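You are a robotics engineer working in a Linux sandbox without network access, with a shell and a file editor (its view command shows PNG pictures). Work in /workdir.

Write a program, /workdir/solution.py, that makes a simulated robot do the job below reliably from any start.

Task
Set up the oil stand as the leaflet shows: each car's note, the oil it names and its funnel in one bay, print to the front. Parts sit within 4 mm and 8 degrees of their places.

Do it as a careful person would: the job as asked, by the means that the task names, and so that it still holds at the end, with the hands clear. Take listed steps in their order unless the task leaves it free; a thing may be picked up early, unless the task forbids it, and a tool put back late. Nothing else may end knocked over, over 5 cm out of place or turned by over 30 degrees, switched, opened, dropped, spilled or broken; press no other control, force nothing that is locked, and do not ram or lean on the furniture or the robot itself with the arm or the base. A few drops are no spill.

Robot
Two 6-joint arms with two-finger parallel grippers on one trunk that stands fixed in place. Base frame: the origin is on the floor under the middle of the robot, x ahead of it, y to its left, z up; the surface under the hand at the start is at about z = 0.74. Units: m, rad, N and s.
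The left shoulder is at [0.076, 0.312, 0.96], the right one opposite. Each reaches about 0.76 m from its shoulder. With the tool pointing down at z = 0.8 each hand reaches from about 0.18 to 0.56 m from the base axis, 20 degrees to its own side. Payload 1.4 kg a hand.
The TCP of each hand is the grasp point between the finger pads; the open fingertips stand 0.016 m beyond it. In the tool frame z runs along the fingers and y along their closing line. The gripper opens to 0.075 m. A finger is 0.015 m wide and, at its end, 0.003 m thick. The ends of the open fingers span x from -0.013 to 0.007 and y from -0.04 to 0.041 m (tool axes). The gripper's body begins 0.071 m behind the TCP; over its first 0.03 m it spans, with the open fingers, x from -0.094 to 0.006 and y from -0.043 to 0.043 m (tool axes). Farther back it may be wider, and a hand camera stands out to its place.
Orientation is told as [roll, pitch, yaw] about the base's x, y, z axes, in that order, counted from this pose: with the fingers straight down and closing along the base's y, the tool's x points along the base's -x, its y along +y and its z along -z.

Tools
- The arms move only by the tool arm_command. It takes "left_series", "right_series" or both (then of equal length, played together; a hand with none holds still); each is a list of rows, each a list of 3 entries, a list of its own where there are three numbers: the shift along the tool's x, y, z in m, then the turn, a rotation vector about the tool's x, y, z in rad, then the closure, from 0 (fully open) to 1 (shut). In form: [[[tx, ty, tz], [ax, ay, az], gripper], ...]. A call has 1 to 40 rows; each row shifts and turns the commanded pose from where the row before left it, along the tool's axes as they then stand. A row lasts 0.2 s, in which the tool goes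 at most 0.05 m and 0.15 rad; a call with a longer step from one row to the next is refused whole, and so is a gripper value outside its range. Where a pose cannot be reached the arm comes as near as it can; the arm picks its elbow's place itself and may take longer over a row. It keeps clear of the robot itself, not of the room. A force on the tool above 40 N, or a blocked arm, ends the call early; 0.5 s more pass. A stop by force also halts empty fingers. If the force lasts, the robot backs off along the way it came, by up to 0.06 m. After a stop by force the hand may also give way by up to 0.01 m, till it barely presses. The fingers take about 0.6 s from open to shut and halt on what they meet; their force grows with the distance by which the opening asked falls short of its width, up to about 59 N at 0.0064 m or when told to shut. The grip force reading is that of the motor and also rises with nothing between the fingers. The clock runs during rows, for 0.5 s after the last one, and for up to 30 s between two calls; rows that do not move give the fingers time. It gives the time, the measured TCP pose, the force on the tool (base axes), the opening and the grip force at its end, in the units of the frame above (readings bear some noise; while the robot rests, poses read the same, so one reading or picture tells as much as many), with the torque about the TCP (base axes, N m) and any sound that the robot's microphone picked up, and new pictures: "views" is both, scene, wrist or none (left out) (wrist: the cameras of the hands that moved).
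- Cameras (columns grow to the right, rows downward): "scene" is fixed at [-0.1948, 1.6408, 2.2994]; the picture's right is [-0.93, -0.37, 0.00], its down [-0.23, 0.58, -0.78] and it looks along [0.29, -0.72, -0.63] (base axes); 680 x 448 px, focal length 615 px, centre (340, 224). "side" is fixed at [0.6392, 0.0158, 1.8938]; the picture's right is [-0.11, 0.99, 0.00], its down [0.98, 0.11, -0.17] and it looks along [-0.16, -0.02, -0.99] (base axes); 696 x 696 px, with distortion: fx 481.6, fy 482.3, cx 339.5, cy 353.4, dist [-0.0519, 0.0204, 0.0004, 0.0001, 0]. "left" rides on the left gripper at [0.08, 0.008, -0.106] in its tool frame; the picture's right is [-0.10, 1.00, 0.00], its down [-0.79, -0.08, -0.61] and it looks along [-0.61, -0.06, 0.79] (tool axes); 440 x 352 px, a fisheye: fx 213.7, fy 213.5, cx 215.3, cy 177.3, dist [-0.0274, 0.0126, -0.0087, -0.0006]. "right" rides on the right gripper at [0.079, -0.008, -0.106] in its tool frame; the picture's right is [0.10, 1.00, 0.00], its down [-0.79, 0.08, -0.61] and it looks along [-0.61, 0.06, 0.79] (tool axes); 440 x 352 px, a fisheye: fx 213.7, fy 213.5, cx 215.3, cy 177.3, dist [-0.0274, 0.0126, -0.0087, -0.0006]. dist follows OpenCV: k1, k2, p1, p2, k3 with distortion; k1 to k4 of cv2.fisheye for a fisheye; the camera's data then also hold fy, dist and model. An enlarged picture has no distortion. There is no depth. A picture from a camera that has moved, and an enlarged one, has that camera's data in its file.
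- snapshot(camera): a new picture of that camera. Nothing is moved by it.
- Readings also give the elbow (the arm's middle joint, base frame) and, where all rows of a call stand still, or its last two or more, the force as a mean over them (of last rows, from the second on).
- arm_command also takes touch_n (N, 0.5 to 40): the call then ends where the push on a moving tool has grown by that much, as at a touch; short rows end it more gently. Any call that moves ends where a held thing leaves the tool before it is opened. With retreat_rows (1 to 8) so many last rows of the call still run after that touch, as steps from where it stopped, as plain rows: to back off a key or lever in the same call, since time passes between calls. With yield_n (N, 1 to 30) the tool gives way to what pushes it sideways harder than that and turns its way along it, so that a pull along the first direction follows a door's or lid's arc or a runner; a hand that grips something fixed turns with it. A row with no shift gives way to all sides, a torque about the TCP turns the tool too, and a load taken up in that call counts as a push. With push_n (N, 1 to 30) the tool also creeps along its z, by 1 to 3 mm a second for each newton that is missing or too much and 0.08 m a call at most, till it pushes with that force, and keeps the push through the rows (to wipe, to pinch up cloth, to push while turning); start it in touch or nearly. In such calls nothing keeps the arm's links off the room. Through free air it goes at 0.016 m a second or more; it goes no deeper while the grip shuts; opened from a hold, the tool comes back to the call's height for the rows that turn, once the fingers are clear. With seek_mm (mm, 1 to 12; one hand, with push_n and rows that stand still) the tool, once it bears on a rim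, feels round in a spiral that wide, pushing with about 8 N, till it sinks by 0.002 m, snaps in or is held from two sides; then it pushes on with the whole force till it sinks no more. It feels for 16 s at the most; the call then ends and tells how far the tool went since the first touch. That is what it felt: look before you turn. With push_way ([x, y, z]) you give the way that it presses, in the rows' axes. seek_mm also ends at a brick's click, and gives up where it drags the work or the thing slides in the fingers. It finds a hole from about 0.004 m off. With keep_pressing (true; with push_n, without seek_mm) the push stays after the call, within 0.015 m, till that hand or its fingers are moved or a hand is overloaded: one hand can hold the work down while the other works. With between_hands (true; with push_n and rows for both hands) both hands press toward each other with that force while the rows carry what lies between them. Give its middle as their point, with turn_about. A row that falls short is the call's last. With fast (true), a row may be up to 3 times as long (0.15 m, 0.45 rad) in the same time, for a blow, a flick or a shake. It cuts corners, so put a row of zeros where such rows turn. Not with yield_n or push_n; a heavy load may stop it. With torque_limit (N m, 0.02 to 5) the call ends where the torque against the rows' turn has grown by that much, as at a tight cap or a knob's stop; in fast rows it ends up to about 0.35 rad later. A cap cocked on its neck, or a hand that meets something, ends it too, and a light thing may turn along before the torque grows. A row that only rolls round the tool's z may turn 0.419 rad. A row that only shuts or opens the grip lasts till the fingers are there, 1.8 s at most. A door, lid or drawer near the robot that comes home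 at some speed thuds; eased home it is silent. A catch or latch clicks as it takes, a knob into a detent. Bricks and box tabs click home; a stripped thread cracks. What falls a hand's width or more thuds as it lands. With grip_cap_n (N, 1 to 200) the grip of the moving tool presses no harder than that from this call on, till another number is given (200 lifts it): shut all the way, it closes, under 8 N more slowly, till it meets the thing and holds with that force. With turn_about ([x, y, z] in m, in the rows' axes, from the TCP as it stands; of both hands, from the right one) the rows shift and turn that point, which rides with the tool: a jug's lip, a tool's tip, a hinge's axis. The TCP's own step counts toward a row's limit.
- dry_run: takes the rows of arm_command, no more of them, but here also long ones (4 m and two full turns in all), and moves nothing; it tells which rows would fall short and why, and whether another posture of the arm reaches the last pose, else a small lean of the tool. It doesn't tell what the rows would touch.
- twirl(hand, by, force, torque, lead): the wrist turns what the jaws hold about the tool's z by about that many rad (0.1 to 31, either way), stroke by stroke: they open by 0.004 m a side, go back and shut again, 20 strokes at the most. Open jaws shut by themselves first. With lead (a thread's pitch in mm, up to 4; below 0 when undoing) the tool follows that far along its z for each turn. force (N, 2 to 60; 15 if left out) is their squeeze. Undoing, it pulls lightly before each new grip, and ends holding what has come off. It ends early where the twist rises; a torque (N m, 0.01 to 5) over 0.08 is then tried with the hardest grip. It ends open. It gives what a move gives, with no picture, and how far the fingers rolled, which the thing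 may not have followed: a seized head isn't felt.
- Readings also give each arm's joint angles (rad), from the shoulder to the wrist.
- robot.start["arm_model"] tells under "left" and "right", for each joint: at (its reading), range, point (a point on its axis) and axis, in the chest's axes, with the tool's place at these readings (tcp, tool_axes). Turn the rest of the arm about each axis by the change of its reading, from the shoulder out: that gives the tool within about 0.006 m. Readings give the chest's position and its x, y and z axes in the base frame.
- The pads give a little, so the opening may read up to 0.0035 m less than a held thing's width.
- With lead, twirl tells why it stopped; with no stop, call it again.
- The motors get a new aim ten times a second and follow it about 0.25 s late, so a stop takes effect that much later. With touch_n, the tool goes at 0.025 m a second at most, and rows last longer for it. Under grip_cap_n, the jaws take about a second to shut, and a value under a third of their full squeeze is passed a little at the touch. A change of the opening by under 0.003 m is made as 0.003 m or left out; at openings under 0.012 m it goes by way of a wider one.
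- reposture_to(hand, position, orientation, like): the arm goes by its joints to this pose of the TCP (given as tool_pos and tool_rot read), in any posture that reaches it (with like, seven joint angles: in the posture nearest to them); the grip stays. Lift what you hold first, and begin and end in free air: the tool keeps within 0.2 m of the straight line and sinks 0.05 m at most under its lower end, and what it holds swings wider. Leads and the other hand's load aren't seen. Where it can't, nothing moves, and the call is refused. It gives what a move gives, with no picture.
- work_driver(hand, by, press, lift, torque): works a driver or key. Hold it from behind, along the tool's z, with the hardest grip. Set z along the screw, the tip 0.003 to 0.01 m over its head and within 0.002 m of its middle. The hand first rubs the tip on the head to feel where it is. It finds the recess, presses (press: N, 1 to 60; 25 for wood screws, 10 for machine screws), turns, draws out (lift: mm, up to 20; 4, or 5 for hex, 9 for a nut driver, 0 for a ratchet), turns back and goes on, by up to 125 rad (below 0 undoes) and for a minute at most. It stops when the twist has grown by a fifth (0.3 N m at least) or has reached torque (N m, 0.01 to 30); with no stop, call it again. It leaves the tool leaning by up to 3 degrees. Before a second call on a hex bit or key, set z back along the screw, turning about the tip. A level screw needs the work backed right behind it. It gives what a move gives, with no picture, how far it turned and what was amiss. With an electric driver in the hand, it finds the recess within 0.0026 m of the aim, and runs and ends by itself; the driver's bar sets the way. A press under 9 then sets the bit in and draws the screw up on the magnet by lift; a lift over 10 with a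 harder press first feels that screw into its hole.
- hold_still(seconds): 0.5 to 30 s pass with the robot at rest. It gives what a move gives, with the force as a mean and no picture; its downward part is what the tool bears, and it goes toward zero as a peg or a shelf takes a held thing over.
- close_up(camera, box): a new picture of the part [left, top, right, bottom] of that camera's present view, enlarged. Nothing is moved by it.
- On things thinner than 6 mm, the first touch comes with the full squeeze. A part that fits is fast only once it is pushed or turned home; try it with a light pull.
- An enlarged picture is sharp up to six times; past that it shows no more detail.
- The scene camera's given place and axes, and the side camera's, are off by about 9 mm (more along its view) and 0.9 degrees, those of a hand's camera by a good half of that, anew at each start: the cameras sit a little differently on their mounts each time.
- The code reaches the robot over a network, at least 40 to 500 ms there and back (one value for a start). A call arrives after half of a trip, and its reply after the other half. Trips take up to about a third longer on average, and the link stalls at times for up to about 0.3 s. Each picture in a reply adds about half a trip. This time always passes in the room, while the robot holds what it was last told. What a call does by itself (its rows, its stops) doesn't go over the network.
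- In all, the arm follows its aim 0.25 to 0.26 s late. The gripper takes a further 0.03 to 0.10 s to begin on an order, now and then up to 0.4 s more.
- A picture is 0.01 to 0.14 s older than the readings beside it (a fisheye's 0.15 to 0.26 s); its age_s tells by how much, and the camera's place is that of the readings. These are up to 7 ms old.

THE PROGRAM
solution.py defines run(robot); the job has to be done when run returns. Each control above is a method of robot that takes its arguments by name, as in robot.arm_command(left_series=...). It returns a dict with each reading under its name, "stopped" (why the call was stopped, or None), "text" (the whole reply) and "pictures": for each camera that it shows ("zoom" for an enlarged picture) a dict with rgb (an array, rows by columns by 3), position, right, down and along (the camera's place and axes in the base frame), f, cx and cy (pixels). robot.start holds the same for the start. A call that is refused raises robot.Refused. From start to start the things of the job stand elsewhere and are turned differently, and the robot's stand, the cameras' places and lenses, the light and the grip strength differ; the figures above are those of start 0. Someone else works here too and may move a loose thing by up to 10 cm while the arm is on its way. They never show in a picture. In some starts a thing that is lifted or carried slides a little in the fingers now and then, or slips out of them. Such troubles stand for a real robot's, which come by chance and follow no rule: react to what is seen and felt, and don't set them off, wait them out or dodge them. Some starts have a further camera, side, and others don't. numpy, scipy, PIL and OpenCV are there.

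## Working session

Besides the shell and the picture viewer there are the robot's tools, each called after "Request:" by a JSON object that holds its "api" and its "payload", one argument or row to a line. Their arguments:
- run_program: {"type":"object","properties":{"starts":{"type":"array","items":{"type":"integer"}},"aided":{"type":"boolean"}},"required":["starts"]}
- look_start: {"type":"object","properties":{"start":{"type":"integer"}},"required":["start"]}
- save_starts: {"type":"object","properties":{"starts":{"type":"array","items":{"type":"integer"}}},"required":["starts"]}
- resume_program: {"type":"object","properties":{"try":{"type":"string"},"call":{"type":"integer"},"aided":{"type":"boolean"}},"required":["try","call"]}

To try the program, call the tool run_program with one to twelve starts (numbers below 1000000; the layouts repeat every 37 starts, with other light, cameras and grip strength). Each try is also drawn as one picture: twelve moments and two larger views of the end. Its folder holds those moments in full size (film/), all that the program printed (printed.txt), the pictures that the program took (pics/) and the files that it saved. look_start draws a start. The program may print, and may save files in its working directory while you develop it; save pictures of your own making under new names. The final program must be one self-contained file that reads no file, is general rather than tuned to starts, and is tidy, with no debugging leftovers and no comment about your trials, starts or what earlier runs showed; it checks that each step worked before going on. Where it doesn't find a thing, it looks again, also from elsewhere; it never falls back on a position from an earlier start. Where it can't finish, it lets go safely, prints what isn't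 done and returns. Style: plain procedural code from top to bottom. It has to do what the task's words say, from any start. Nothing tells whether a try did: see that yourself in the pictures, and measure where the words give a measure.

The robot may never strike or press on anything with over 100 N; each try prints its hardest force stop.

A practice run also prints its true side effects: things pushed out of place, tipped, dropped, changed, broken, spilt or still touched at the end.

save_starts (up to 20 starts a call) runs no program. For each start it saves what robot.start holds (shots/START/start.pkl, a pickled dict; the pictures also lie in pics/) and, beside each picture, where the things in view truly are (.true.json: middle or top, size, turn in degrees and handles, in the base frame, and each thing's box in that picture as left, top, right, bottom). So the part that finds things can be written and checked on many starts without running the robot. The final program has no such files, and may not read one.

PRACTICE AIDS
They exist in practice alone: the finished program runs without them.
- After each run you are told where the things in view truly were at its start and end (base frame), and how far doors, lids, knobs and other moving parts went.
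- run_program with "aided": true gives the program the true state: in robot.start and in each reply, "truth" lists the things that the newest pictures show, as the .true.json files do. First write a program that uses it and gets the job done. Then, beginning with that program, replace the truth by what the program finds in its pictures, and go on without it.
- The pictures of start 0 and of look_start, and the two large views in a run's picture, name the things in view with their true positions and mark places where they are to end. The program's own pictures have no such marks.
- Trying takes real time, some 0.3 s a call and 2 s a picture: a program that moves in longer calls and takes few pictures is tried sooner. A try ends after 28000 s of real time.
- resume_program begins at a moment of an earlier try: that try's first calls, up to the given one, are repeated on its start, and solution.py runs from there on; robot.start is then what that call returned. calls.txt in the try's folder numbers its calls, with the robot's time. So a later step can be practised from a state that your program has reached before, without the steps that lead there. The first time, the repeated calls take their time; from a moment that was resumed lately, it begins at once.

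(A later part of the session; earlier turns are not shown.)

View /workdir/v/a.png

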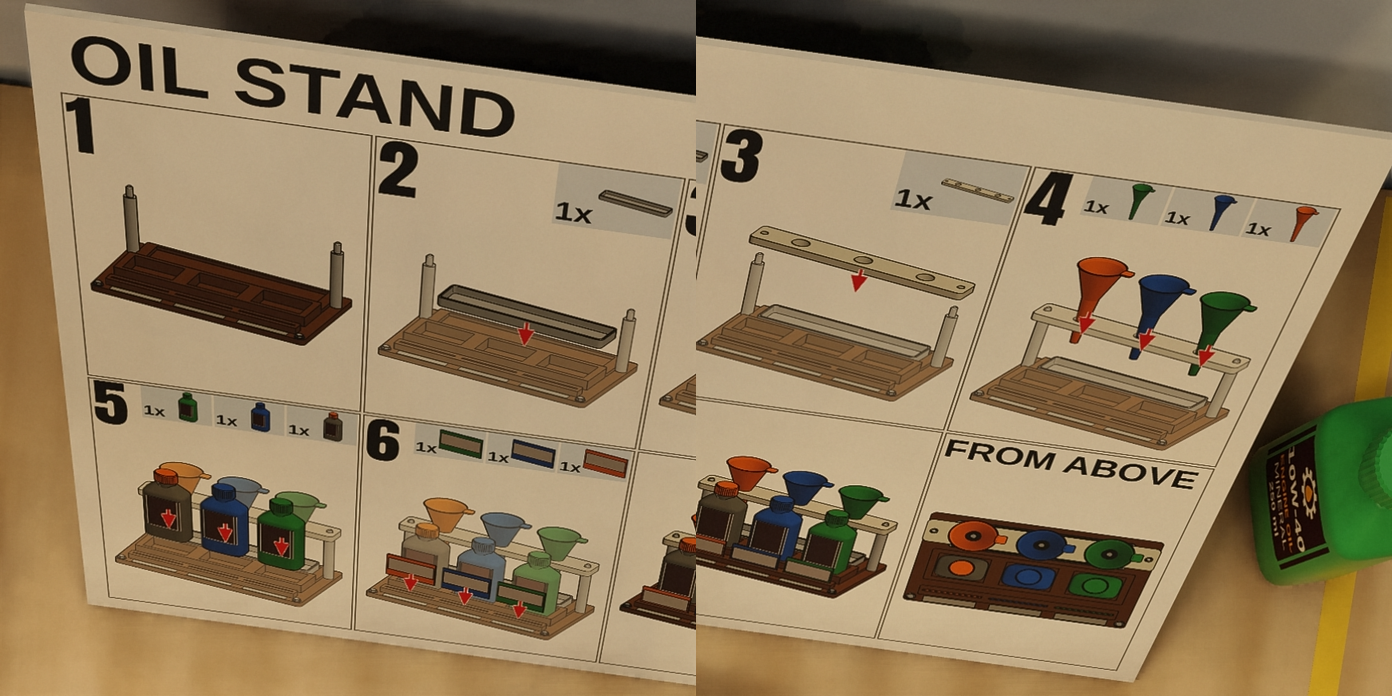

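View /workdir/v/b.png

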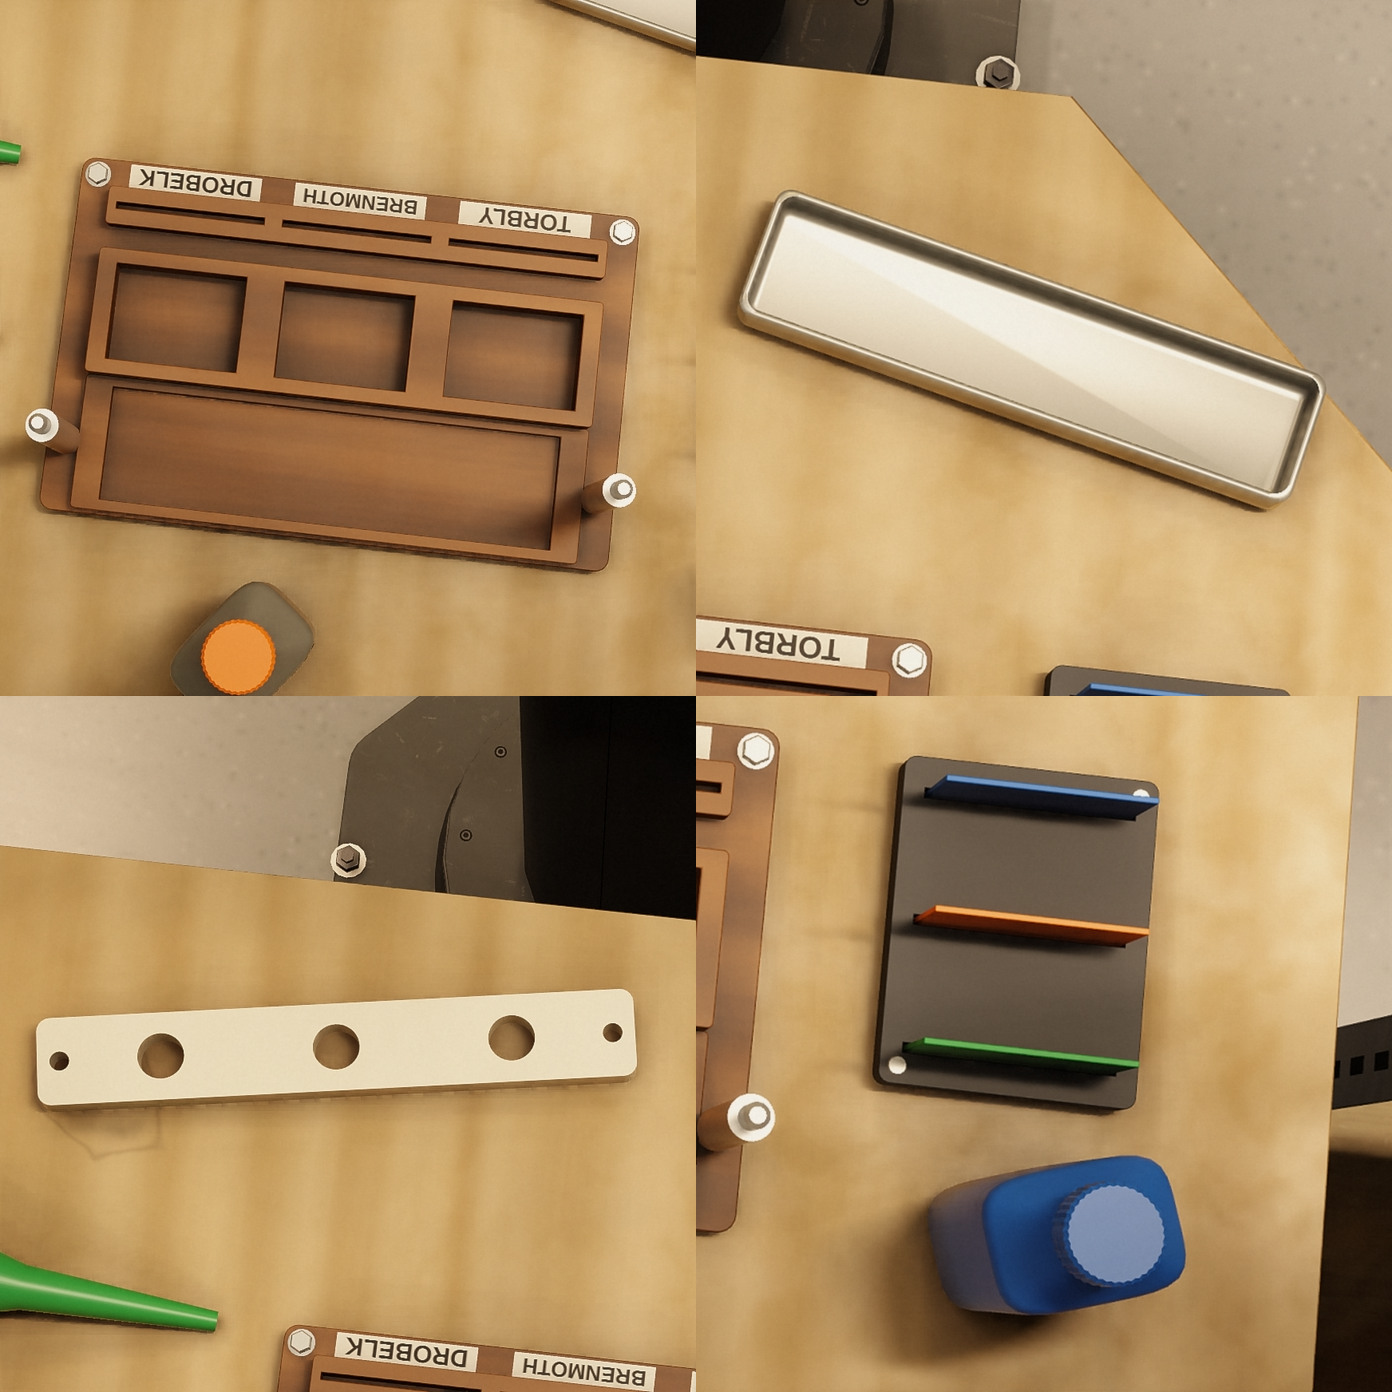

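```bash
cd /workdir; python -c "
import pickle,json
import numpy as np
from PIL import Image,ImageDraw
for g in range(0,37,6):
    o=Image.new('RGB',(696*3,696*2))
    for i,s in enumerate(range(g,min(g+6,37))):
        d=pickle.load(open(f'shots/{s}/start.pkl','rb'))
        im=Image.fromarray(d['pictures']['side']['rgb']); ImageDraw.Draw(im).text((5,5),str(s),fill=(255,0,0),font_size=30)
        o.paste(im,(696*(i%3),696*(i//3)))
    o.save(f'v/side{g}.png')
for s in range(37):
    th={}
    for c in ['side','scene','left','right']:
        for t in json.load(open(f'shots/{s}/pics/000_{c}.true.json'))['things']:
            th[(t['name'],tuple(t['centre']))]=t
    print('==',s)
    for k in sorted(th):
        t=th[k]
        if any(w in t['name'] for w in ['oil','funnel','drip']): print('  ',t['name'],t['centre'],t['size'],t['yaw'],t['tilt'])
" > v/truth.txt; head -150 v/truth.txt
```

```text
== 0
   blue oil note [0.468, 0.215, 0.768] [0.068, 0.002, 0.048] -90.0 0
   drip tray [0.344, 0.156, 0.749] [0.205, 0.049, 0.018] -104.0 0
   funnel rail [0.326, -0.125, 0.746] [0.266, 0.04, 0.012] -81.0 0
   green oil note [0.552, 0.215, 0.768] [0.068, 0.002, 0.048] -90.0 0
   orange oil note [0.51, 0.215, 0.768] [0.068, 0.002, 0.048] -90.0 0
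   small blue funnel [0.63, -0.232, 0.76] [0.066, 0.056, 0.142] 33.0 81
   small blue oil bottle [0.608, 0.225, 0.813] [0.058, 0.042, 0.146] 108.0 0
   small green funnel [0.45, -0.232, 0.76] [0.066, 0.056, 0.142] 147.0 81
   small green oil bottle [0.815, -0.304, 0.813] [0.058, 0.042, 0.146] -165.0 0
   small grey oil bottle [0.671, -0.028, 0.813] [0.058, 0.042, 0.146] 142.0 0
   small orange funnel [0.545, -0.232, 0.76] [0.066, 0.056, 0.142] 33.0 81
== 1
   blue oil note [0.368, 0.265, 0.768] [0.068, 0.002, 0.048] -90.0 0
   drip tray [0.292, 0.068, 0.749] [0.205, 0.049, 0.018] -91.0 0
   funnel rail [0.195, 0.021, 0.746] [0.266, 0.04, 0.012] -92.0 0
   green oil note [0.452, 0.265, 0.768] [0.068, 0.002, 0.048] -90.0 0
   orange oil note [0.41, 0.265, 0.768] [0.068, 0.002, 0.048] -90.0 0
   small blue funnel [0.53, -0.182, 0.76] [0.066, 0.056, 0.142] 33.0 81
   small blue oil bottle [0.562, 0.2, 0.813] [0.058, 0.042, 0.146] -120.0 0
   small green funnel [0.35, -0.182, 0.76] [0.066, 0.056, 0.142] 147.0 81
   small green oil bottle [0.62, -0.247, 0.813] [0.058, 0.042, 0.146] -76.0 0
   small grey oil bottle [0.553, 0.038, 0.813] [0.058, 0.042, 0.146] 170.0 0
   small orange funnel [0.445, -0.182, 0.76] [0.066, 0.056, 0.142] 33.0 81
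== 2
   blue oil note [0.418, 0.215, 0.768] [0.068, 0.002, 0.048] -90.0 0
   drip tray [0.35, 0.108, 0.749] [0.205, 0.049, 0.018] -80.0 0
   funnel rail [0.263, -0.059, 0.746] [0.266, 0.04, 0.012] -92.0 0
   green oil note [0.502, 0.215, 0.768] [0.068, 0.002, 0.048] -90.0 0
   orange oil note [0.46, 0.215, 0.768] [0.068, 0.002, 0.048] -90.0 0
   small blue funnel [0.58, -0.232, 0.76] [0.066, 0.056, 0.142] 33.0 81
   small blue oil bottle [0.609, 0.01, 0.813] [0.058, 0.042, 0.146] -99.0 0
   small green funnel [0.4, -0.232, 0.76] [0.066, 0.056, 0.142] 147.0 81
   small green oil bottle [0.706, -0.282, 0.813] [0.058, 0.042, 0.146] -22.0 0
   small grey oil bottle [0.613, -0.103, 0.813] [0.058, 0.042, 0.146] 12.0 0
   small orange funnel [0.495, -0.232, 0.76] [0.066, 0.056, 0.142] 33.0 81
== 3
   blue oil note [0.368, 0.315, 0.768] [0.068, 0.002, 0.048] -90.0 0
   drip tray [0.31, 0.123, 0.749] [0.205, 0.049, 0.018] -88.0 0
   funnel rail [0.209, 0.172, 0.746] [0.266, 0.04, 0.012] -100.0 0
   green oil note [0.452, 0.315, 0.768] [0.068, 0.002, 0.048] -90.0 0
   orange oil note [0.41, 0.315, 0.768] [0.068, 0.002, 0.048] -90.0 0
   small blue funnel [0.53, -0.132, 0.76] [0.066, 0.056, 0.142] 33.0 81
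   small blue oil bottle [0.531, 0.377, 0.813] [0.058, 0.042, 0.146] -168.0 0
   small green funnel [0.35, -0.132, 0.76] [0.066, 0.056, 0.142] 147.0 81
   small green oil bottle [0.554, 0.055, 0.813] [0.058, 0.042, 0.146] 120.0 0
   small grey oil bottle [0.545, 0.251, 0.813] [0.058, 0.042, 0.146] 80.0 0
   small orange funnel [0.445, -0.132, 0.76] [0.066, 0.056, 0.142] 33.0 81
== 4
   blue oil note [0.418, 0.215, 0.768] [0.068, 0.002, 0.048] -90.0 0
   drip tray [0.339, -0.018, 0.749] [0.205, 0.049, 0.018] -82.0 0
   funnel rail [0.236, 0.02, 0.746] [0.266, 0.04, 0.012] 91.0 0
   green oil note [0.502, 0.215, 0.768] [0.068, 0.002, 0.048] -90.0 0
   orange oil note [0.46, 0.215, 0.768] [0.068, 0.002, 0.048] -90.0 0
   small blue funnel [0.58, -0.232, 0.76] [0.066, 0.056, 0.142] 33.0 81
   small blue oil bottle [0.59, 0.258, 0.813] [0.058, 0.042, 0.146] -149.0 0
   small green funnel [0.4, -0.232, 0.76] [0.066, 0.056, 0.142] 147.0 81
   small green oil bottle [0.606, -0.031, 0.813] [0.058, 0.042, 0.146] -152.0 0
   small grey oil bottle [0.338, 0.228, 0.813] [0.058, 0.042, 0.146] 37.0 0
   small orange funnel [0.495, -0.232, 0.76] [0.066, 0.056, 0.142] 33.0 81
== 5
   blue oil note [0.418, 0.265, 0.768] [0.068, 0.002, 0.048] -90.0 0
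   drip tray [0.35, 0.113, 0.749] [0.205, 0.049, 0.018] 93.0 0
   funnel rail [0.261, -0.045, 0.746] [0.266, 0.04, 0.012] 95.0 0
   green oil note [0.502, 0.265, 0.768] [0.068, 0.002, 0.048] -90.0 0
   orange oil note [0.46, 0.265, 0.768] [0.068, 0.002, 0.048] -90.0 0
   small blue funnel [0.58, -0.182, 0.76] [0.066, 0.056, 0.142] 33.0 81
   small blue oil bottle [0.601, 0.171, 0.813] [0.058, 0.042, 0.146] -74.0 0
   small green funnel [0.4, -0.182, 0.76] [0.066, 0.056, 0.142] 147.0 81
   small green oil bottle [0.722, -0.289, 0.813] [0.058, 0.042, 0.146] 111.0 0
   small grey oil bottle [0.345, 0.268, 0.813] [0.058, 0.042, 0.146] 44.0 0
   small orange funnel [0.495, -0.182, 0.76] [0.066, 0.056, 0.142] 33.0 81
== 6
   blue oil note [0.468, 0.265, 0.768] [0.068, 0.002, 0.048] -90.0 0
   drip tray [0.41, 0.113, 0.749] [0.205, 0.049, 0.018] -89.0 0
   funnel rail [0.32, 0.067, 0.746] [0.266, 0.04, 0.012] -87.0 0
   green oil note [0.552, 0.265, 0.768] [0.068, 0.002, 0.048] -90.0 0
   orange oil note [0.51, 0.265, 0.768] [0.068, 0.002, 0.048] -90.0 0
   small blue funnel [0.63, -0.182, 0.76] [0.066, 0.056, 0.142] 33.0 81
   small blue oil bottle [0.658, 0.255, 0.813] [0.058, 0.042, 0.146] 36.0 0
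   small green funnel [0.45, -0.182, 0.76] [0.066, 0.056, 0.142] 147.0 81
   small green oil bottle [0.74, -0.279, 0.813] [0.058, 0.042, 0.146] -49.0 0
   small grey oil bottle [0.668, 0.08, 0.813] [0.058, 0.042, 0.146] -47.0 0
   small orange funnel [0.545, -0.182, 0.76] [0.066, 0.056, 0.142] 33.0 81
== 7
   blue oil note [0.368, 0.215, 0.768] [0.068, 0.002, 0.048] -90.0 0
   drip tray [0.289, 0.045, 0.749] [0.205, 0.049, 0.018] -90.0 0
   funnel rail [0.204, 0.037, 0.746] [0.266, 0.04, 0.012] -98.0 0
   green oil note [0.452, 0.215, 0.768] [0.068, 0.002, 0.048] -90.0 0
   orange oil note [0.41, 0.215, 0.768] [0.068, 0.002, 0.048] -90.0 0
   small blue funnel [0.53, -0.232, 0.76] [0.066, 0.056, 0.142] 33.0 81
   small blue oil bottle [0.293, 0.215, 0.813] [0.058, 0.042, 0.146] 111.0 1
   small green funnel [0.35, -0.232, 0.76] [0.066, 0.056, 0.142] 147.0 81
   small green oil bottle [0.594, -0.08, 0.813] [0.058, 0.042, 0.146] -93.0 0
   small grey oil bottle [0.56, 0.058, 0.813] [0.058, 0.042, 0.146] 136.0 0
   small orange funnel [0.445, -0.232, 0.76] [0.066, 0.056, 0.142] 33.0 81
== 8
   blue oil note [0.368, 0.215, 0.768] [0.068, 0.002, 0.048] -90.0 0
   drip tray [0.3, 0.06, 0.749] [0.205, 0.049, 0.018] 94.0 0
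   funnel rail [0.214, -0.061, 0.746] [0.266, 0.04, 0.012] 98.0 0
   green oil note [0.452, 0.215, 0.768] [0.068, 0.002, 0.048] -90.0 0
   orange oil note [0.41, 0.215, 0.768] [0.068, 0.002, 0.048] -90.0 0
   small blue funnel [0.53, -0.232, 0.76] [0.066, 0.056, 0.142] 33.0 81
   small blue oil bottle [0.548, -0.052, 0.813] [0.058, 0.042, 0.146] -75.0 0
   small green funnel [0.35, -0.232, 0.76] [0.066, 0.056, 0.142] 147.0 81
   small green oil bottle [0.578, -0.364, 0.813] [0.058, 0.042, 0.146] 59.0 0
   small grey oil bottle [0.544, 0.217, 0.813] [0.058, 0.042, 0.146] 172.0 0
   small orange funnel [0.445, -0.232, 0.76] [0.066, 0.056, 0.142] 33.0 81
== 9
   blue oil note [0.468, 0.265, 0.768] [0.068, 0.002, 0.048] -90.0 0
   drip tray [0.398, 0.05, 0.749] [0.205, 0.049, 0.018] -90.0 0
   funnel rail [0.312, 0.107, 0.746] [0.266, 0.04, 0.012] 78.0 0
   green oil note [0.552, 0.265, 0.768] [0.068, 0.002, 0.048] -90.0 0
   orange oil note [0.51, 0.265, 0.768] [0.068, 0.002, 0.048] -90.0 0
   small blue funnel [0.63, -0.182, 0.76] [0.066, 0.056, 0.142] 33.0 81
   small blue oil bottle [0.411, 0.222, 0.813] [0.058, 0.042, 0.146] -109.0 0
   small green funnel [0.45, -0.182, 0.76] [0.066, 0.056, 0.142] 147.0 81
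   small green oil bottle [0.657, 0.077, 0.813] [0.058, 0.042, 0.146] -169.0 0
   small grey oil bottle [0.613, 0.274, 0.813] [0.058, 0.042, 0.146] -51.0 0
   small orange funnel [0.545, -0.182, 0.76] [0.066, 0.056, 0.142] 33.0 81
== 10
   blue oil note [0.468, 0.165, 0.768] [0.068, 0.002, 0.048] -90.0 0
   drip tray [0.414, -0.015, 0.749] [0.205, 0.049, 0.018] -85.0 0
   funnel rail [0.322, -0.12, 0.746] [0.266, 0.04, 0.012] -82.0 0
   green oil note [0.552, 0.165, 0.768] [0.068, 0.002, 0.048] -90.0 0
   orange oil note [0.51, 0.165, 0.768] [0.068, 0.002, 0.048] -90.0 0
   small blue funnel [0.63, -0.282, 0.76] [0.066, 0.056, 0.142] 33.0 81
   small blue oil bottle [0.67, 0.251, 0.813] [0.058, 0.042, 0.146] -46.0 0
   small green funnel [0.45, -0.282, 0.76] [0.066, 0.056, 0.142] 147.0 81
   small green oil bottle [0.76, -0.336, 0.813] [0.058, 0.042, 0.146] -159.0 0
   small grey oil bottle [0.633, 0.146, 0.813] [0.058, 0.042, 0.146] -57.0 0
   small orange funnel [0.545, -0.282, 0.76] [0.066, 0.056, 0.142] 33.0 81
== 11
   blue oil note [0.468, 0.265, 0.768] [0.068, 0.002, 0.048] -90.0 0
   drip tray [0.404, 0.038, 0.749] [0.205, 0.049, 0.018] -79.0 0
   funnel rail [0.305, 0.024, 0.746] [0.266, 0.04, 0.012] -85.0 0
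   green oil note [0.552, 0.265, 0.768] [0.068, 0.002, 0.048] -90.0 0
   orange oil note [0.51, 0.265, 0.768] [0.068, 0.002, 0.048] -90.0 0
   small blue funnel [0.63, -0.182, 0.76] [0.066, 0.056, 0.142] 33.0 81
   small blue oil bottle [0.37, 0.242, 0.813] [0.058, 0.042, 0.146] -11.0 0
   small green funnel [0.45, -0.182, 0.76] [0.066, 0.056, 0.142] 147.0 81
   small green oil bottle [0.81, -0.261, 0.813] [0.058, 0.042, 0.146] 71.0 0
   small grey oil bottle [0.625, 0.213, 0.813] [0.058, 0.042, 0.146] -95.0 0
   small orange funnel [0.545, -0.182, 0.76] [0.066, 0.056, 0.142] 33.0 81
== 12
   blue oil note [0.468, 0.215, 0.768] [0.068, 0.002, 0.048] -90.0 0
   drip tray [0.302, -0.19, 0.749] [0.205, 0.049, 0.018] 96.0 0
   funnel rail [0.31, 0.068, 0.746] [0.266, 0.04, 0.012] -98.0 0
   green oil note [0.552, 0.215, 0.768] [0.068, 0.002, 0.048] -90.0 0
   orange oil note [0.51, 0.215, 0.768] [0.068, 0.002, 0.048] -90.0 0
```

View /workdir/v/side0.png

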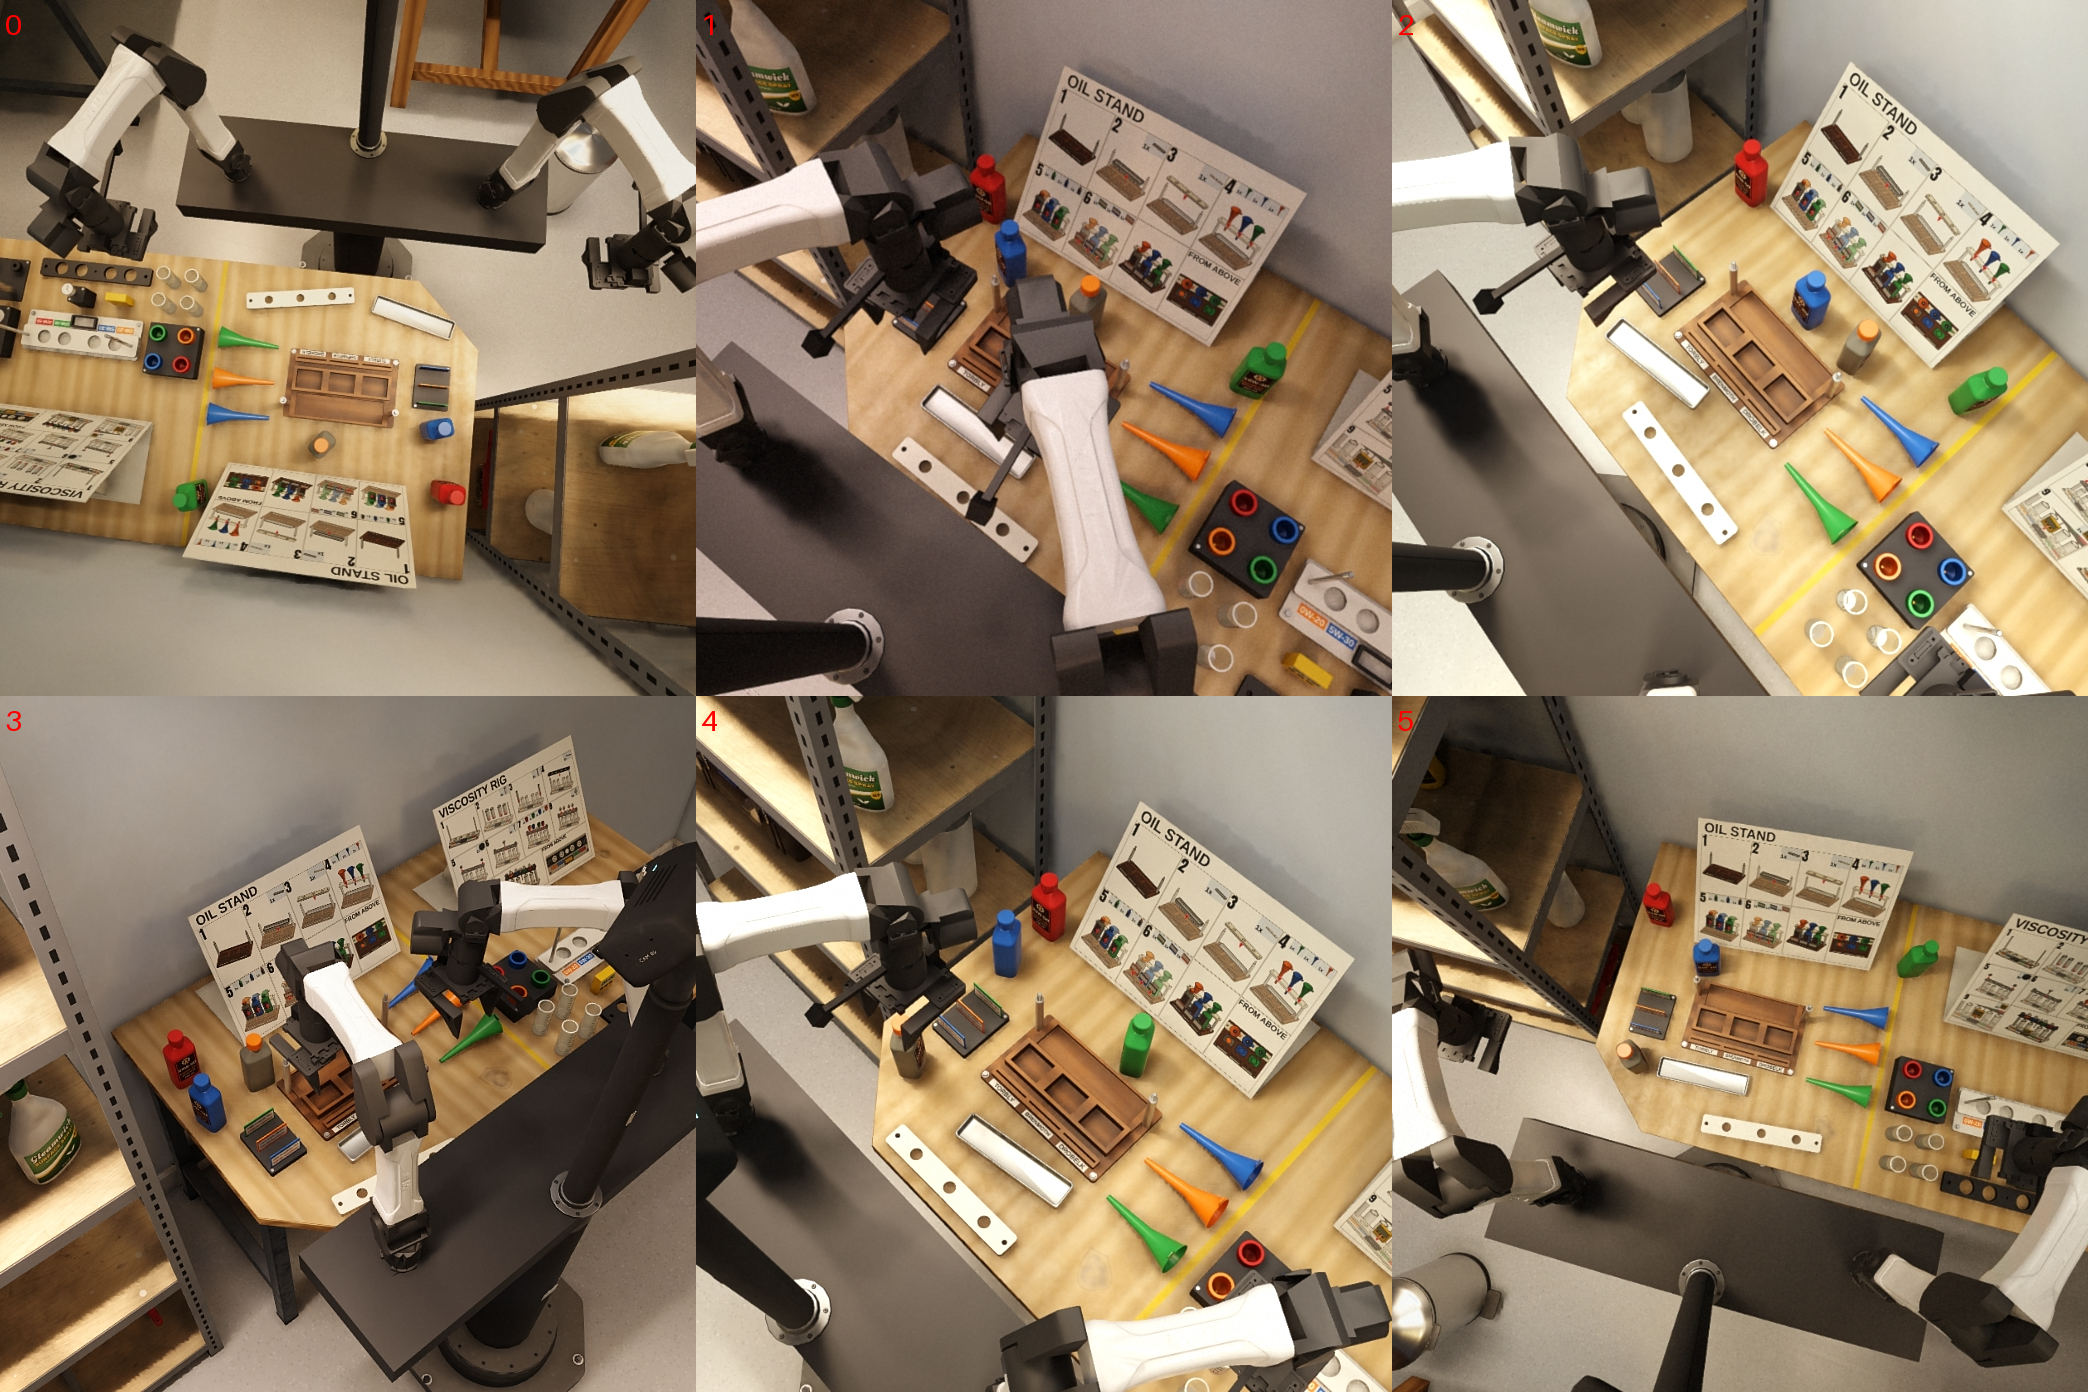

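```bash
cd /workdir; cat > truthlib.py <<'E'
import json,pickle,numpy as np
def truth(s):
    th={}
    for c in ['side','scene','left','right']:
        for t in json.load(open(f'/workdir/shots/{s}/pics/000_{c}.true.json'))['things']:
            th[t['name']]=t
    return th
def start(s): return pickle.load(open(f'/workdir/shots/{s}/start.pkl','rb'))
E
python -c "
from truthlib import *
for s in range(37):
    T=truth(s)
    n=np.array(T['orange oil note']['centre'][:2]); 
    f=lambda k:'%6.3f %6.3f %4d'%(*T[k]['centre'][:2],T[k]['yaw']) if k in T else '      ---         '
    print('%2d'%s,n,'|',f('drip tray'),'|',f('funnel rail'),'|',f('small grey oil bottle'),'|',f('small blue oil bottle'),'|',f('small green oil bottle'), [ (np.round(np.array(T[k]['centre'][:2])-n,3).tolist(),T[k]['yaw']) for k in ['small green funnel'] ], [k for k in T if 'red' in k])
"
```

```text
 0 [0.51  0.215] |  0.344  0.156 -104 |  0.326 -0.125  -81 |  0.671 -0.028  142 |  0.608  0.225  108 |  0.815 -0.304 -165 [([-0.06, -0.447], 147.0)] []
 1 [0.41  0.265] |  0.292  0.068  -91 |  0.195  0.021  -92 |  0.553  0.038  170 |  0.562  0.200 -120 |  0.620 -0.247  -76 [([-0.06, -0.447], 147.0)] ['red flow cup']
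 2 [0.46  0.215] |  0.350  0.108  -80 |  0.263 -0.059  -92 |  0.613 -0.103   12 |  0.609  0.010  -99 |  0.706 -0.282  -22 [([-0.06, -0.447], 147.0)] []
 3 [0.41  0.315] |  0.310  0.123  -88 |  0.209  0.172 -100 |  0.545  0.251   80 |  0.531  0.377 -168 |  0.554  0.055  120 [([-0.06, -0.447], 147.0)] ['red flow cup']
 4 [0.46  0.215] |  0.339 -0.018  -82 |  0.236  0.020   91 |  0.338  0.228   37 |  0.590  0.258 -149 |  0.606 -0.031 -152 [([-0.06, -0.447], 147.0)] []
 5 [0.46  0.265] |  0.350  0.113   93 |  0.261 -0.045   95 |  0.345  0.268   44 |  0.601  0.171  -74 |  0.722 -0.289  111 [([-0.06, -0.447], 147.0)] []
 6 [0.51  0.265] |  0.410  0.113  -89 |  0.320  0.067  -87 |  0.668  0.080  -47 |  0.658  0.255   36 |  0.740 -0.279  -49 [([-0.06, -0.447], 147.0)] []
 7 [0.41  0.215] |  0.289  0.045  -90 |  0.204  0.037  -98 |  0.560  0.058  136 |  0.293  0.215  111 |  0.594 -0.080  -93 [([-0.06, -0.447], 147.0)] []
 8 [0.41  0.215] |  0.300  0.060   94 |  0.214 -0.061   98 |  0.544  0.217  172 |  0.548 -0.052  -75 |  0.578 -0.364   59 [([-0.06, -0.447], 147.0)] []
 9 [0.51  0.265] |  0.398  0.050  -90 |  0.312  0.107   78 |  0.613  0.274  -51 |  0.411  0.222 -109 |  0.657  0.077 -169 [([-0.06, -0.447], 147.0)] []
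10 [0.51  0.165] |  0.414 -0.015  -85 |  0.322 -0.120  -82 |  0.633  0.146  -57 |  0.670  0.251  -46 |  0.760 -0.336 -159 [([-0.06, -0.447], 147.0)] []
11 [0.51  0.265] |  0.404  0.038  -79 |  0.305  0.024  -85 |  0.625  0.213  -95 |  0.370  0.242  -11 |  0.810 -0.261   71 [([-0.06, -0.447], 147.0)] []
12 [0.51  0.215] |  0.302 -0.190   96 |  0.310  0.068  -98 |  0.637  0.205   76 |  0.657  0.077 -120 |  0.784 -0.274  136 [([-0.06, -0.447], 147.0)] []
13 [0.41  0.265] |  0.308  0.164  -81 |  0.229  0.106  -91 |  0.557  0.041 -160 |  0.554  0.198  172 |  0.633 -0.262 -117 [([-0.06, -0.447], 147.0)] []
14 [0.46  0.215] |  0.371  0.032  -94 |  0.280  0.033 -100 |  0.603 -0.029 -156 |  0.624  0.086 -116 |  0.596 -0.375 -106 [([-0.06, -0.447], 147.0)] []
15 [0.46  0.265] |  0.350  0.061  -87 |  0.243  0.018  -87 |  0.600  0.054   66 |  0.351  0.267  147 |  0.604 -0.034   48 [([-0.06, -0.447], 147.0)] []
16 [0.41  0.315] |  0.307  0.246  -87 |  0.195  0.013  -92 |  0.570  0.287  -52 |  0.554  0.116 -123 |  0.700 -0.209  -27 [([-0.06, -0.447], 147.0)] ['red flow cup']
17 [0.41  0.265] |  0.313  0.047  -87 |  0.240  0.057  -89 |  0.320  0.250  128 |  0.584  0.224  -74 |  0.635 -0.309    5 [([-0.06, -0.447], 147.0)] []
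18 [0.51  0.265] |  0.402  0.164  -83 |  0.316  0.081  -85 |  0.647  0.137  -65 |  0.676  0.253  171 |  0.347 -0.255   66 [([-0.06, -0.447], 147.0)] []
19 [0.51  0.265] |  0.412  0.054  -94 |  0.319  0.015  -81 |  0.653  0.152  -55 |  0.397  0.213  153 |  0.652 -0.033   15 [([-0.06, -0.447], 147.0)] []
20 [0.46  0.215] |  0.350  0.019  -92 |  0.275 -0.013  -86 |  0.598  0.179 -131 |  0.624 -0.022   61 |  0.733 -0.330 -174 [([-0.06, -0.447], 147.0)] []
21 [0.41  0.265] |  0.317  0.040  -89 |  0.236 -0.014   95 |  0.286  0.219  108 |  0.545  0.326   39 |  0.696 -0.255 -119 [([-0.06, -0.447], 147.0)] ['red flow cup']
22 [0.41  0.265] |  0.311  0.015  -84 |  0.226 -0.017  -91 |  0.303  0.266  152 |  0.554  0.216  -63 |  0.656 -0.239 -125 [([-0.06, -0.447], 147.0)] ['red flow cup']
23 [0.51  0.315] |  0.402  0.105  -80 |  0.312  0.039  -89 |  0.400  0.268  145 |  0.658  0.360  -75 |  0.677  0.147  -79 [([-0.06, -0.447], 147.0)] []
24 [0.41  0.265] |  0.290  0.076  -94 |  0.197  0.029  -89 |  0.507  0.213  107 |  0.583  0.106 -110 |  0.562 -0.007   76 [([-0.06, -0.447], 147.0)] []
25 [0.41  0.265] |  0.310  0.118  -86 |  0.228  0.020   97 |  0.544  0.057  -87 |  0.506  0.241   47 |  0.561 -0.328   70 [([-0.06, -0.447], 147.0)] []
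26 [0.46  0.215] |  0.339  0.020  -92 |  0.260 -0.057  -95 |  0.363  0.244   92 |  0.605  0.015   42 |  0.700 -0.348   49 [([-0.06, -0.447], 147.0)] []
27 [0.41  0.315] |  0.292  0.084  -92 |  0.198  0.121  -90 |  0.550  0.228  -74 |  0.523  0.368   76 |  0.547  0.136  -71 [([-0.06, -0.447], 147.0)] ['red flow cup']
28 [0.41  0.265] |  0.318  0.032  -90 |  0.220  0.027  -74 |  0.536  0.219  -41 |  0.243  0.213  -37 |  0.604 -0.175   93 [([-0.06, -0.447], 147.0)] ['red flow cup']
29 [0.41  0.265] |  0.304  0.093  -91 |  0.217 -0.102  -95 |  0.544  0.298  120 |  0.569  0.074  148 |  0.663 -0.243   85 [([-0.06, -0.447], 147.0)] ['red flow cup']
30 [0.46  0.315] |  0.360  0.088  -84 |  0.265  0.067   91 |  0.609  0.218   83 |  0.299  0.263  -49 |  0.718 -0.176    4 [([-0.06, -0.447], 147.0)] ['red flow cup']
31 [0.41  0.265] |  0.298  0.023  -92 |  0.232  0.000  -91 |  0.507  0.274  -80 |  0.299  0.239   22 |  0.547  0.032  -81 [([-0.06, -0.447], 147.0)] ['red flow cup']
32 [0.51  0.265] |  0.393  0.020  -92 |  0.311 -0.005  -98 |  0.388  0.240 -134 |  0.670  0.062 -116 |  0.711 -0.315 -139 [([-0.06, -0.447], 147.0)] []
33 [0.41  0.265] |  0.301  0.158  -96 |  0.209  0.039  -99 |  0.549  0.195 -114 |  0.575  0.056  116 |  0.675 -0.306  -21 [([-0.06, -0.447], 147.0)] []
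34 [0.41  0.265] |  0.317  0.049  -92 |  0.226 -0.117   93 |  0.554  0.062 -174 |  0.286  0.229 -169 |  0.686 -0.219  -79 [([-0.06, -0.447], 147.0)] []
35 [0.46  0.215] |  0.345  0.065  -85 |  0.264 -0.017  -89 |  0.617  0.143 -178 |  0.581  0.253 -134 |  0.693 -0.317   40 [([-0.06, -0.447], 147.0)] []
36 [0.41  0.215] |  0.305  0.043  -85 |  0.215  0.020  -85 |  0.297  0.208  150 |  0.530  0.207   63 |  0.265 -0.205  -86 [([-0.06, -0.447], 147.0)] ['red flow cup', 'small red oil bottle']
```

View /workdir/v/side6.png

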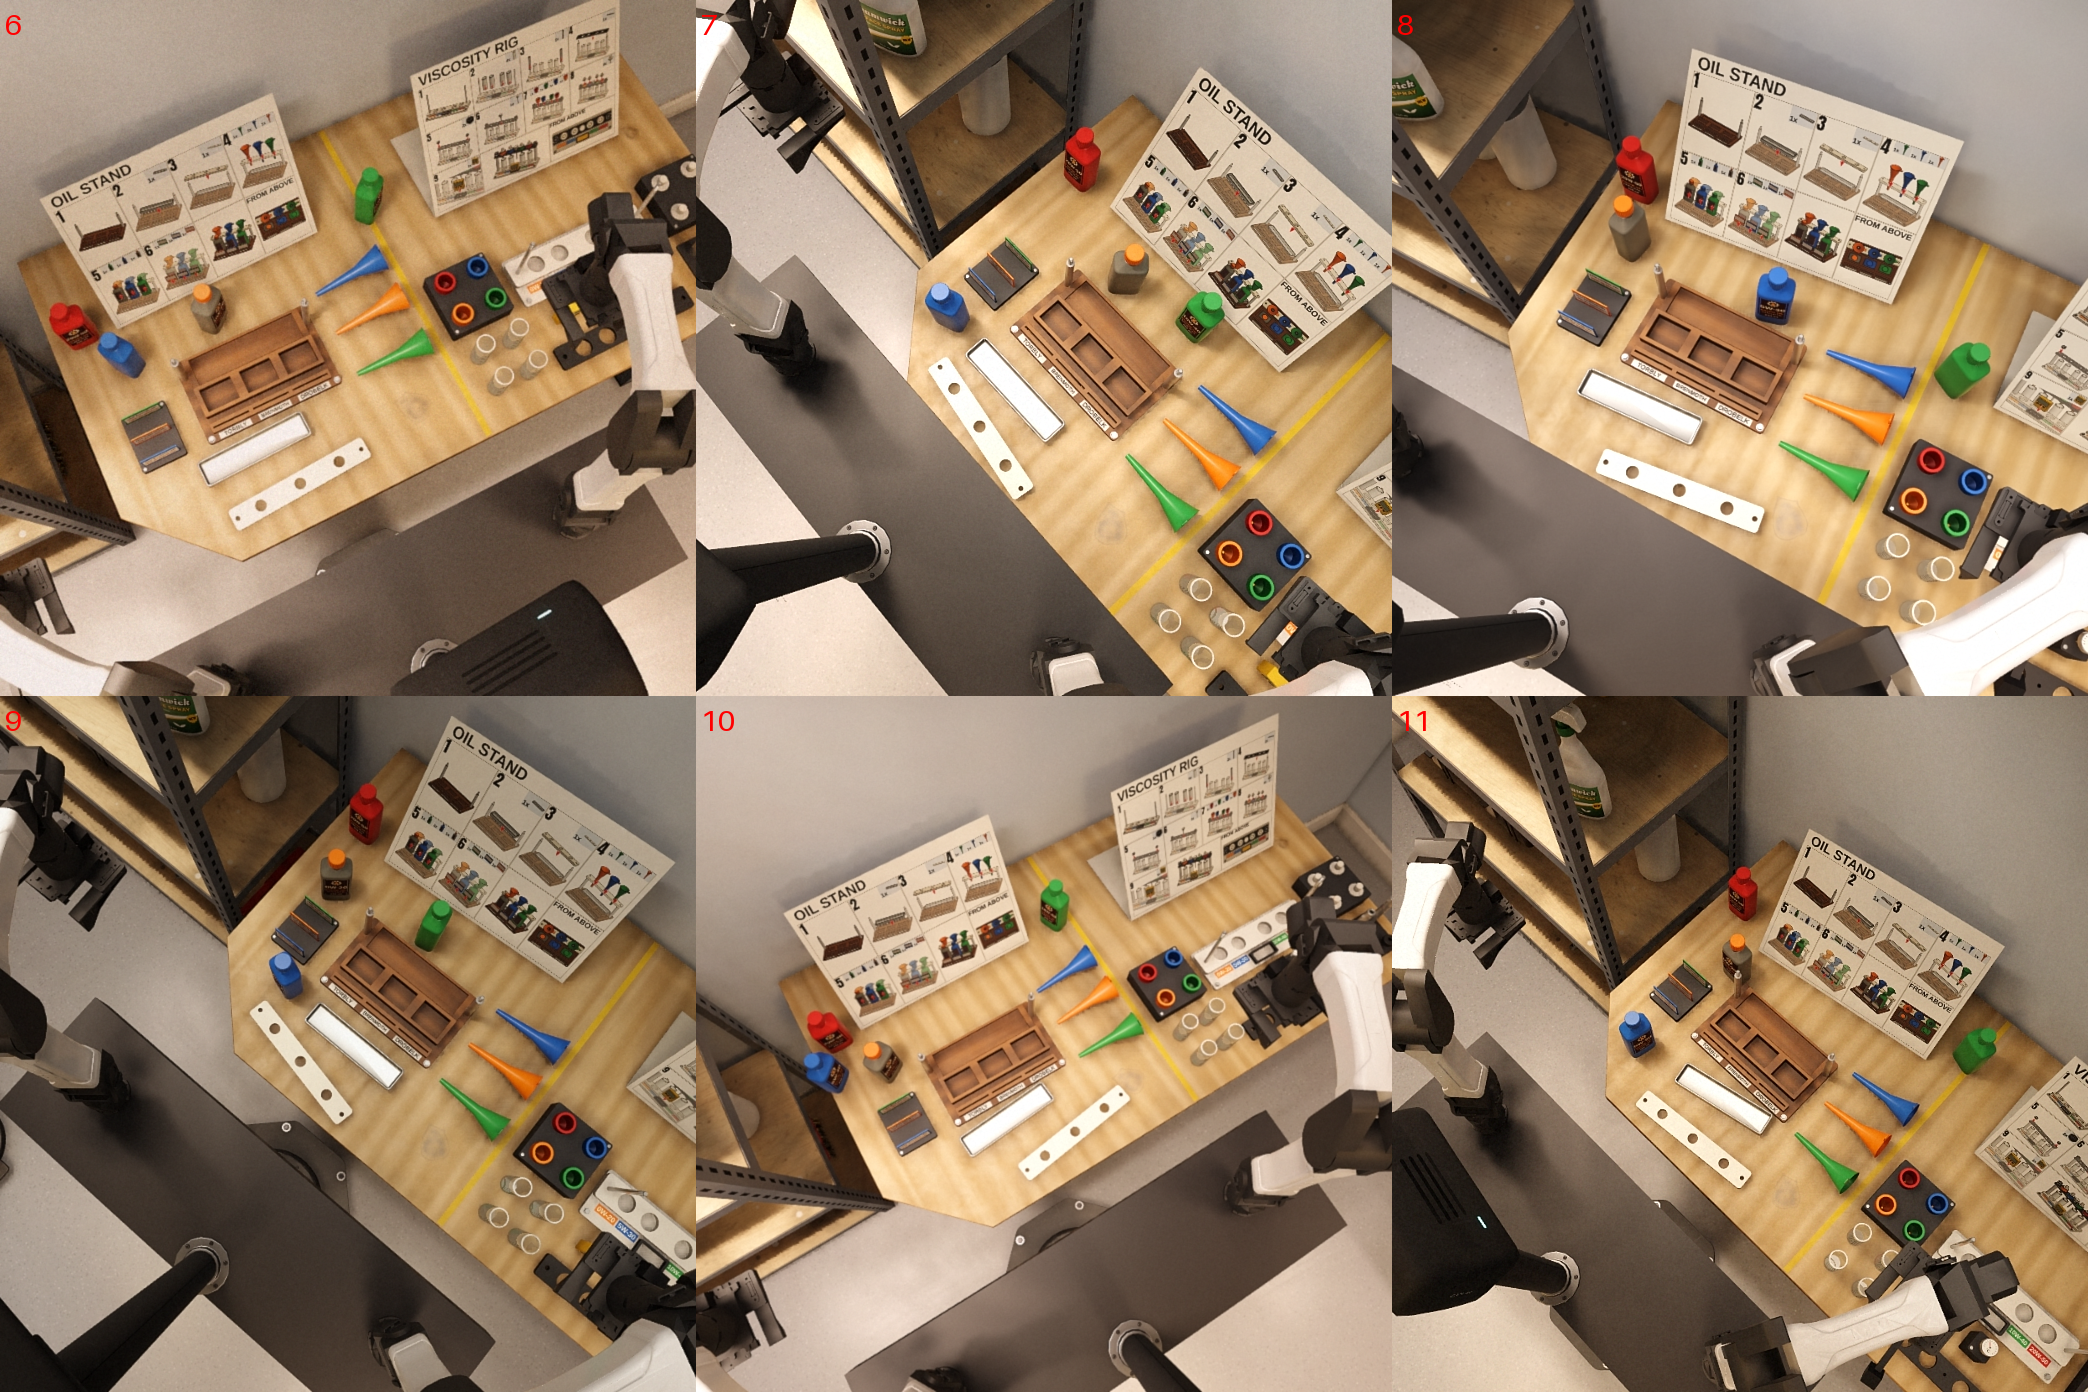

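View /workdir/runs/003_start0/film.png

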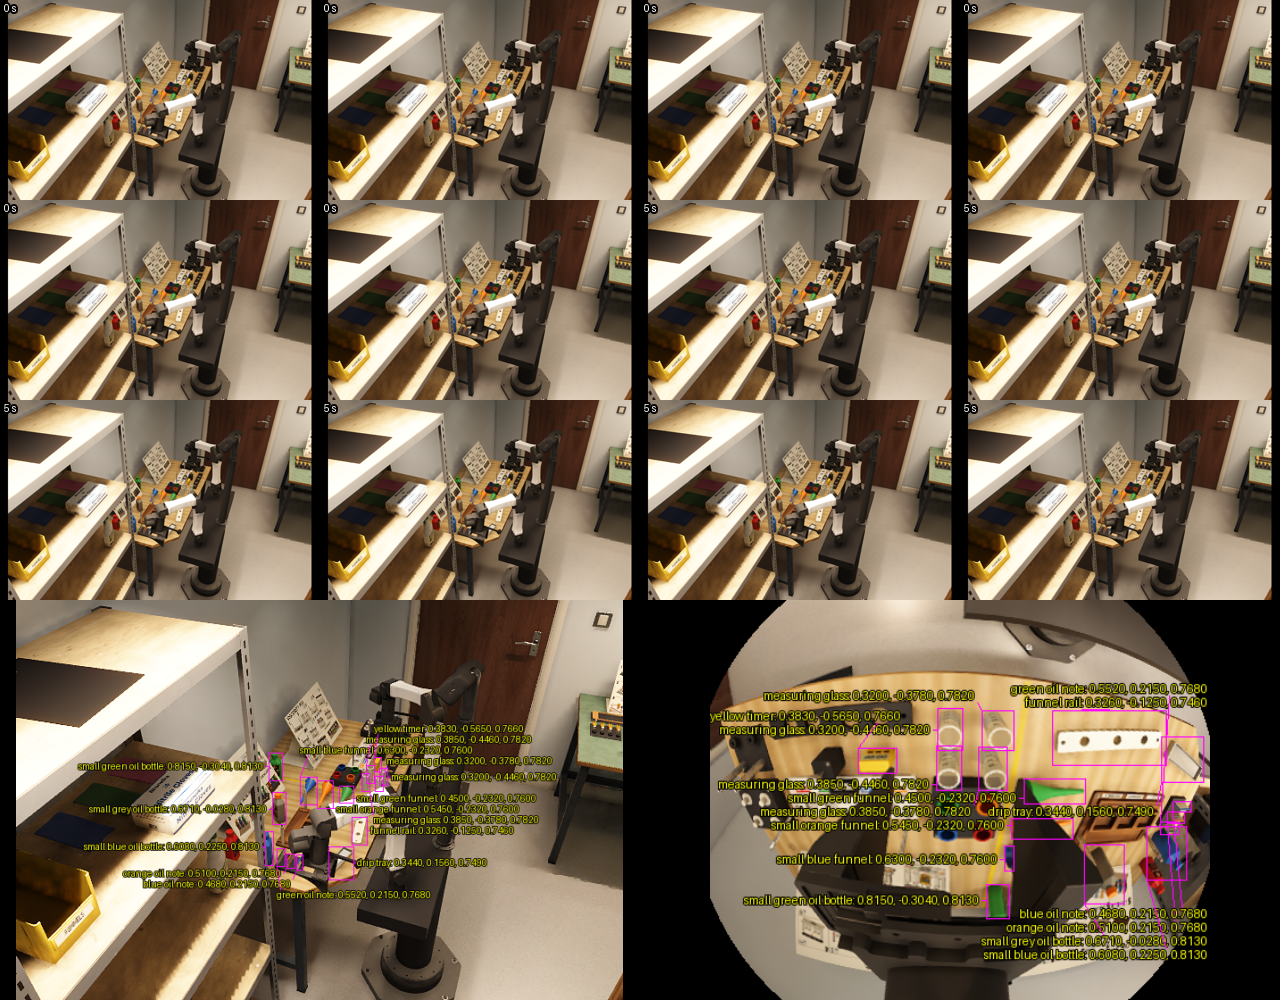

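```bash
cd /workdir; cat runs/003_start0/pics/01[01]_zoom.json; python -c "
from PIL import Image
p='runs/003_start0/pics/'
o=Image.new('RGB',(1560,696))
x=0
for k in ['009','010','011']:
    im=Image.open(p+k+'_zoom.png'); print(im.size); o.paste(im,(x,0)); x+=im.size[0]
o.save('v/a.png')
"
```

```text
{"position": [0.1961, -0.4523, 1.1159], "right": [-0.0963, 0.9951, -0.0216], "down": [0.785, 0.0892, 0.6129], "along": [0.6119, 0.0421, -0.7898], "f": 102.6, "cx": 219.8, "cy": 219.8, "age_s": 0.242}{"position": [0.1686, 0.486, 1.119], "right": [0.0931, 0.9956, 0.0177], "down": [0.7905, -0.0847, 0.6066], "along": [0.6054, -0.0424, -0.7948], "f": 156.1, "cx": 334.6, "cy": 105.0, "age_s": 0.202}(680, 448)
(440, 440)
(440, 440)
```

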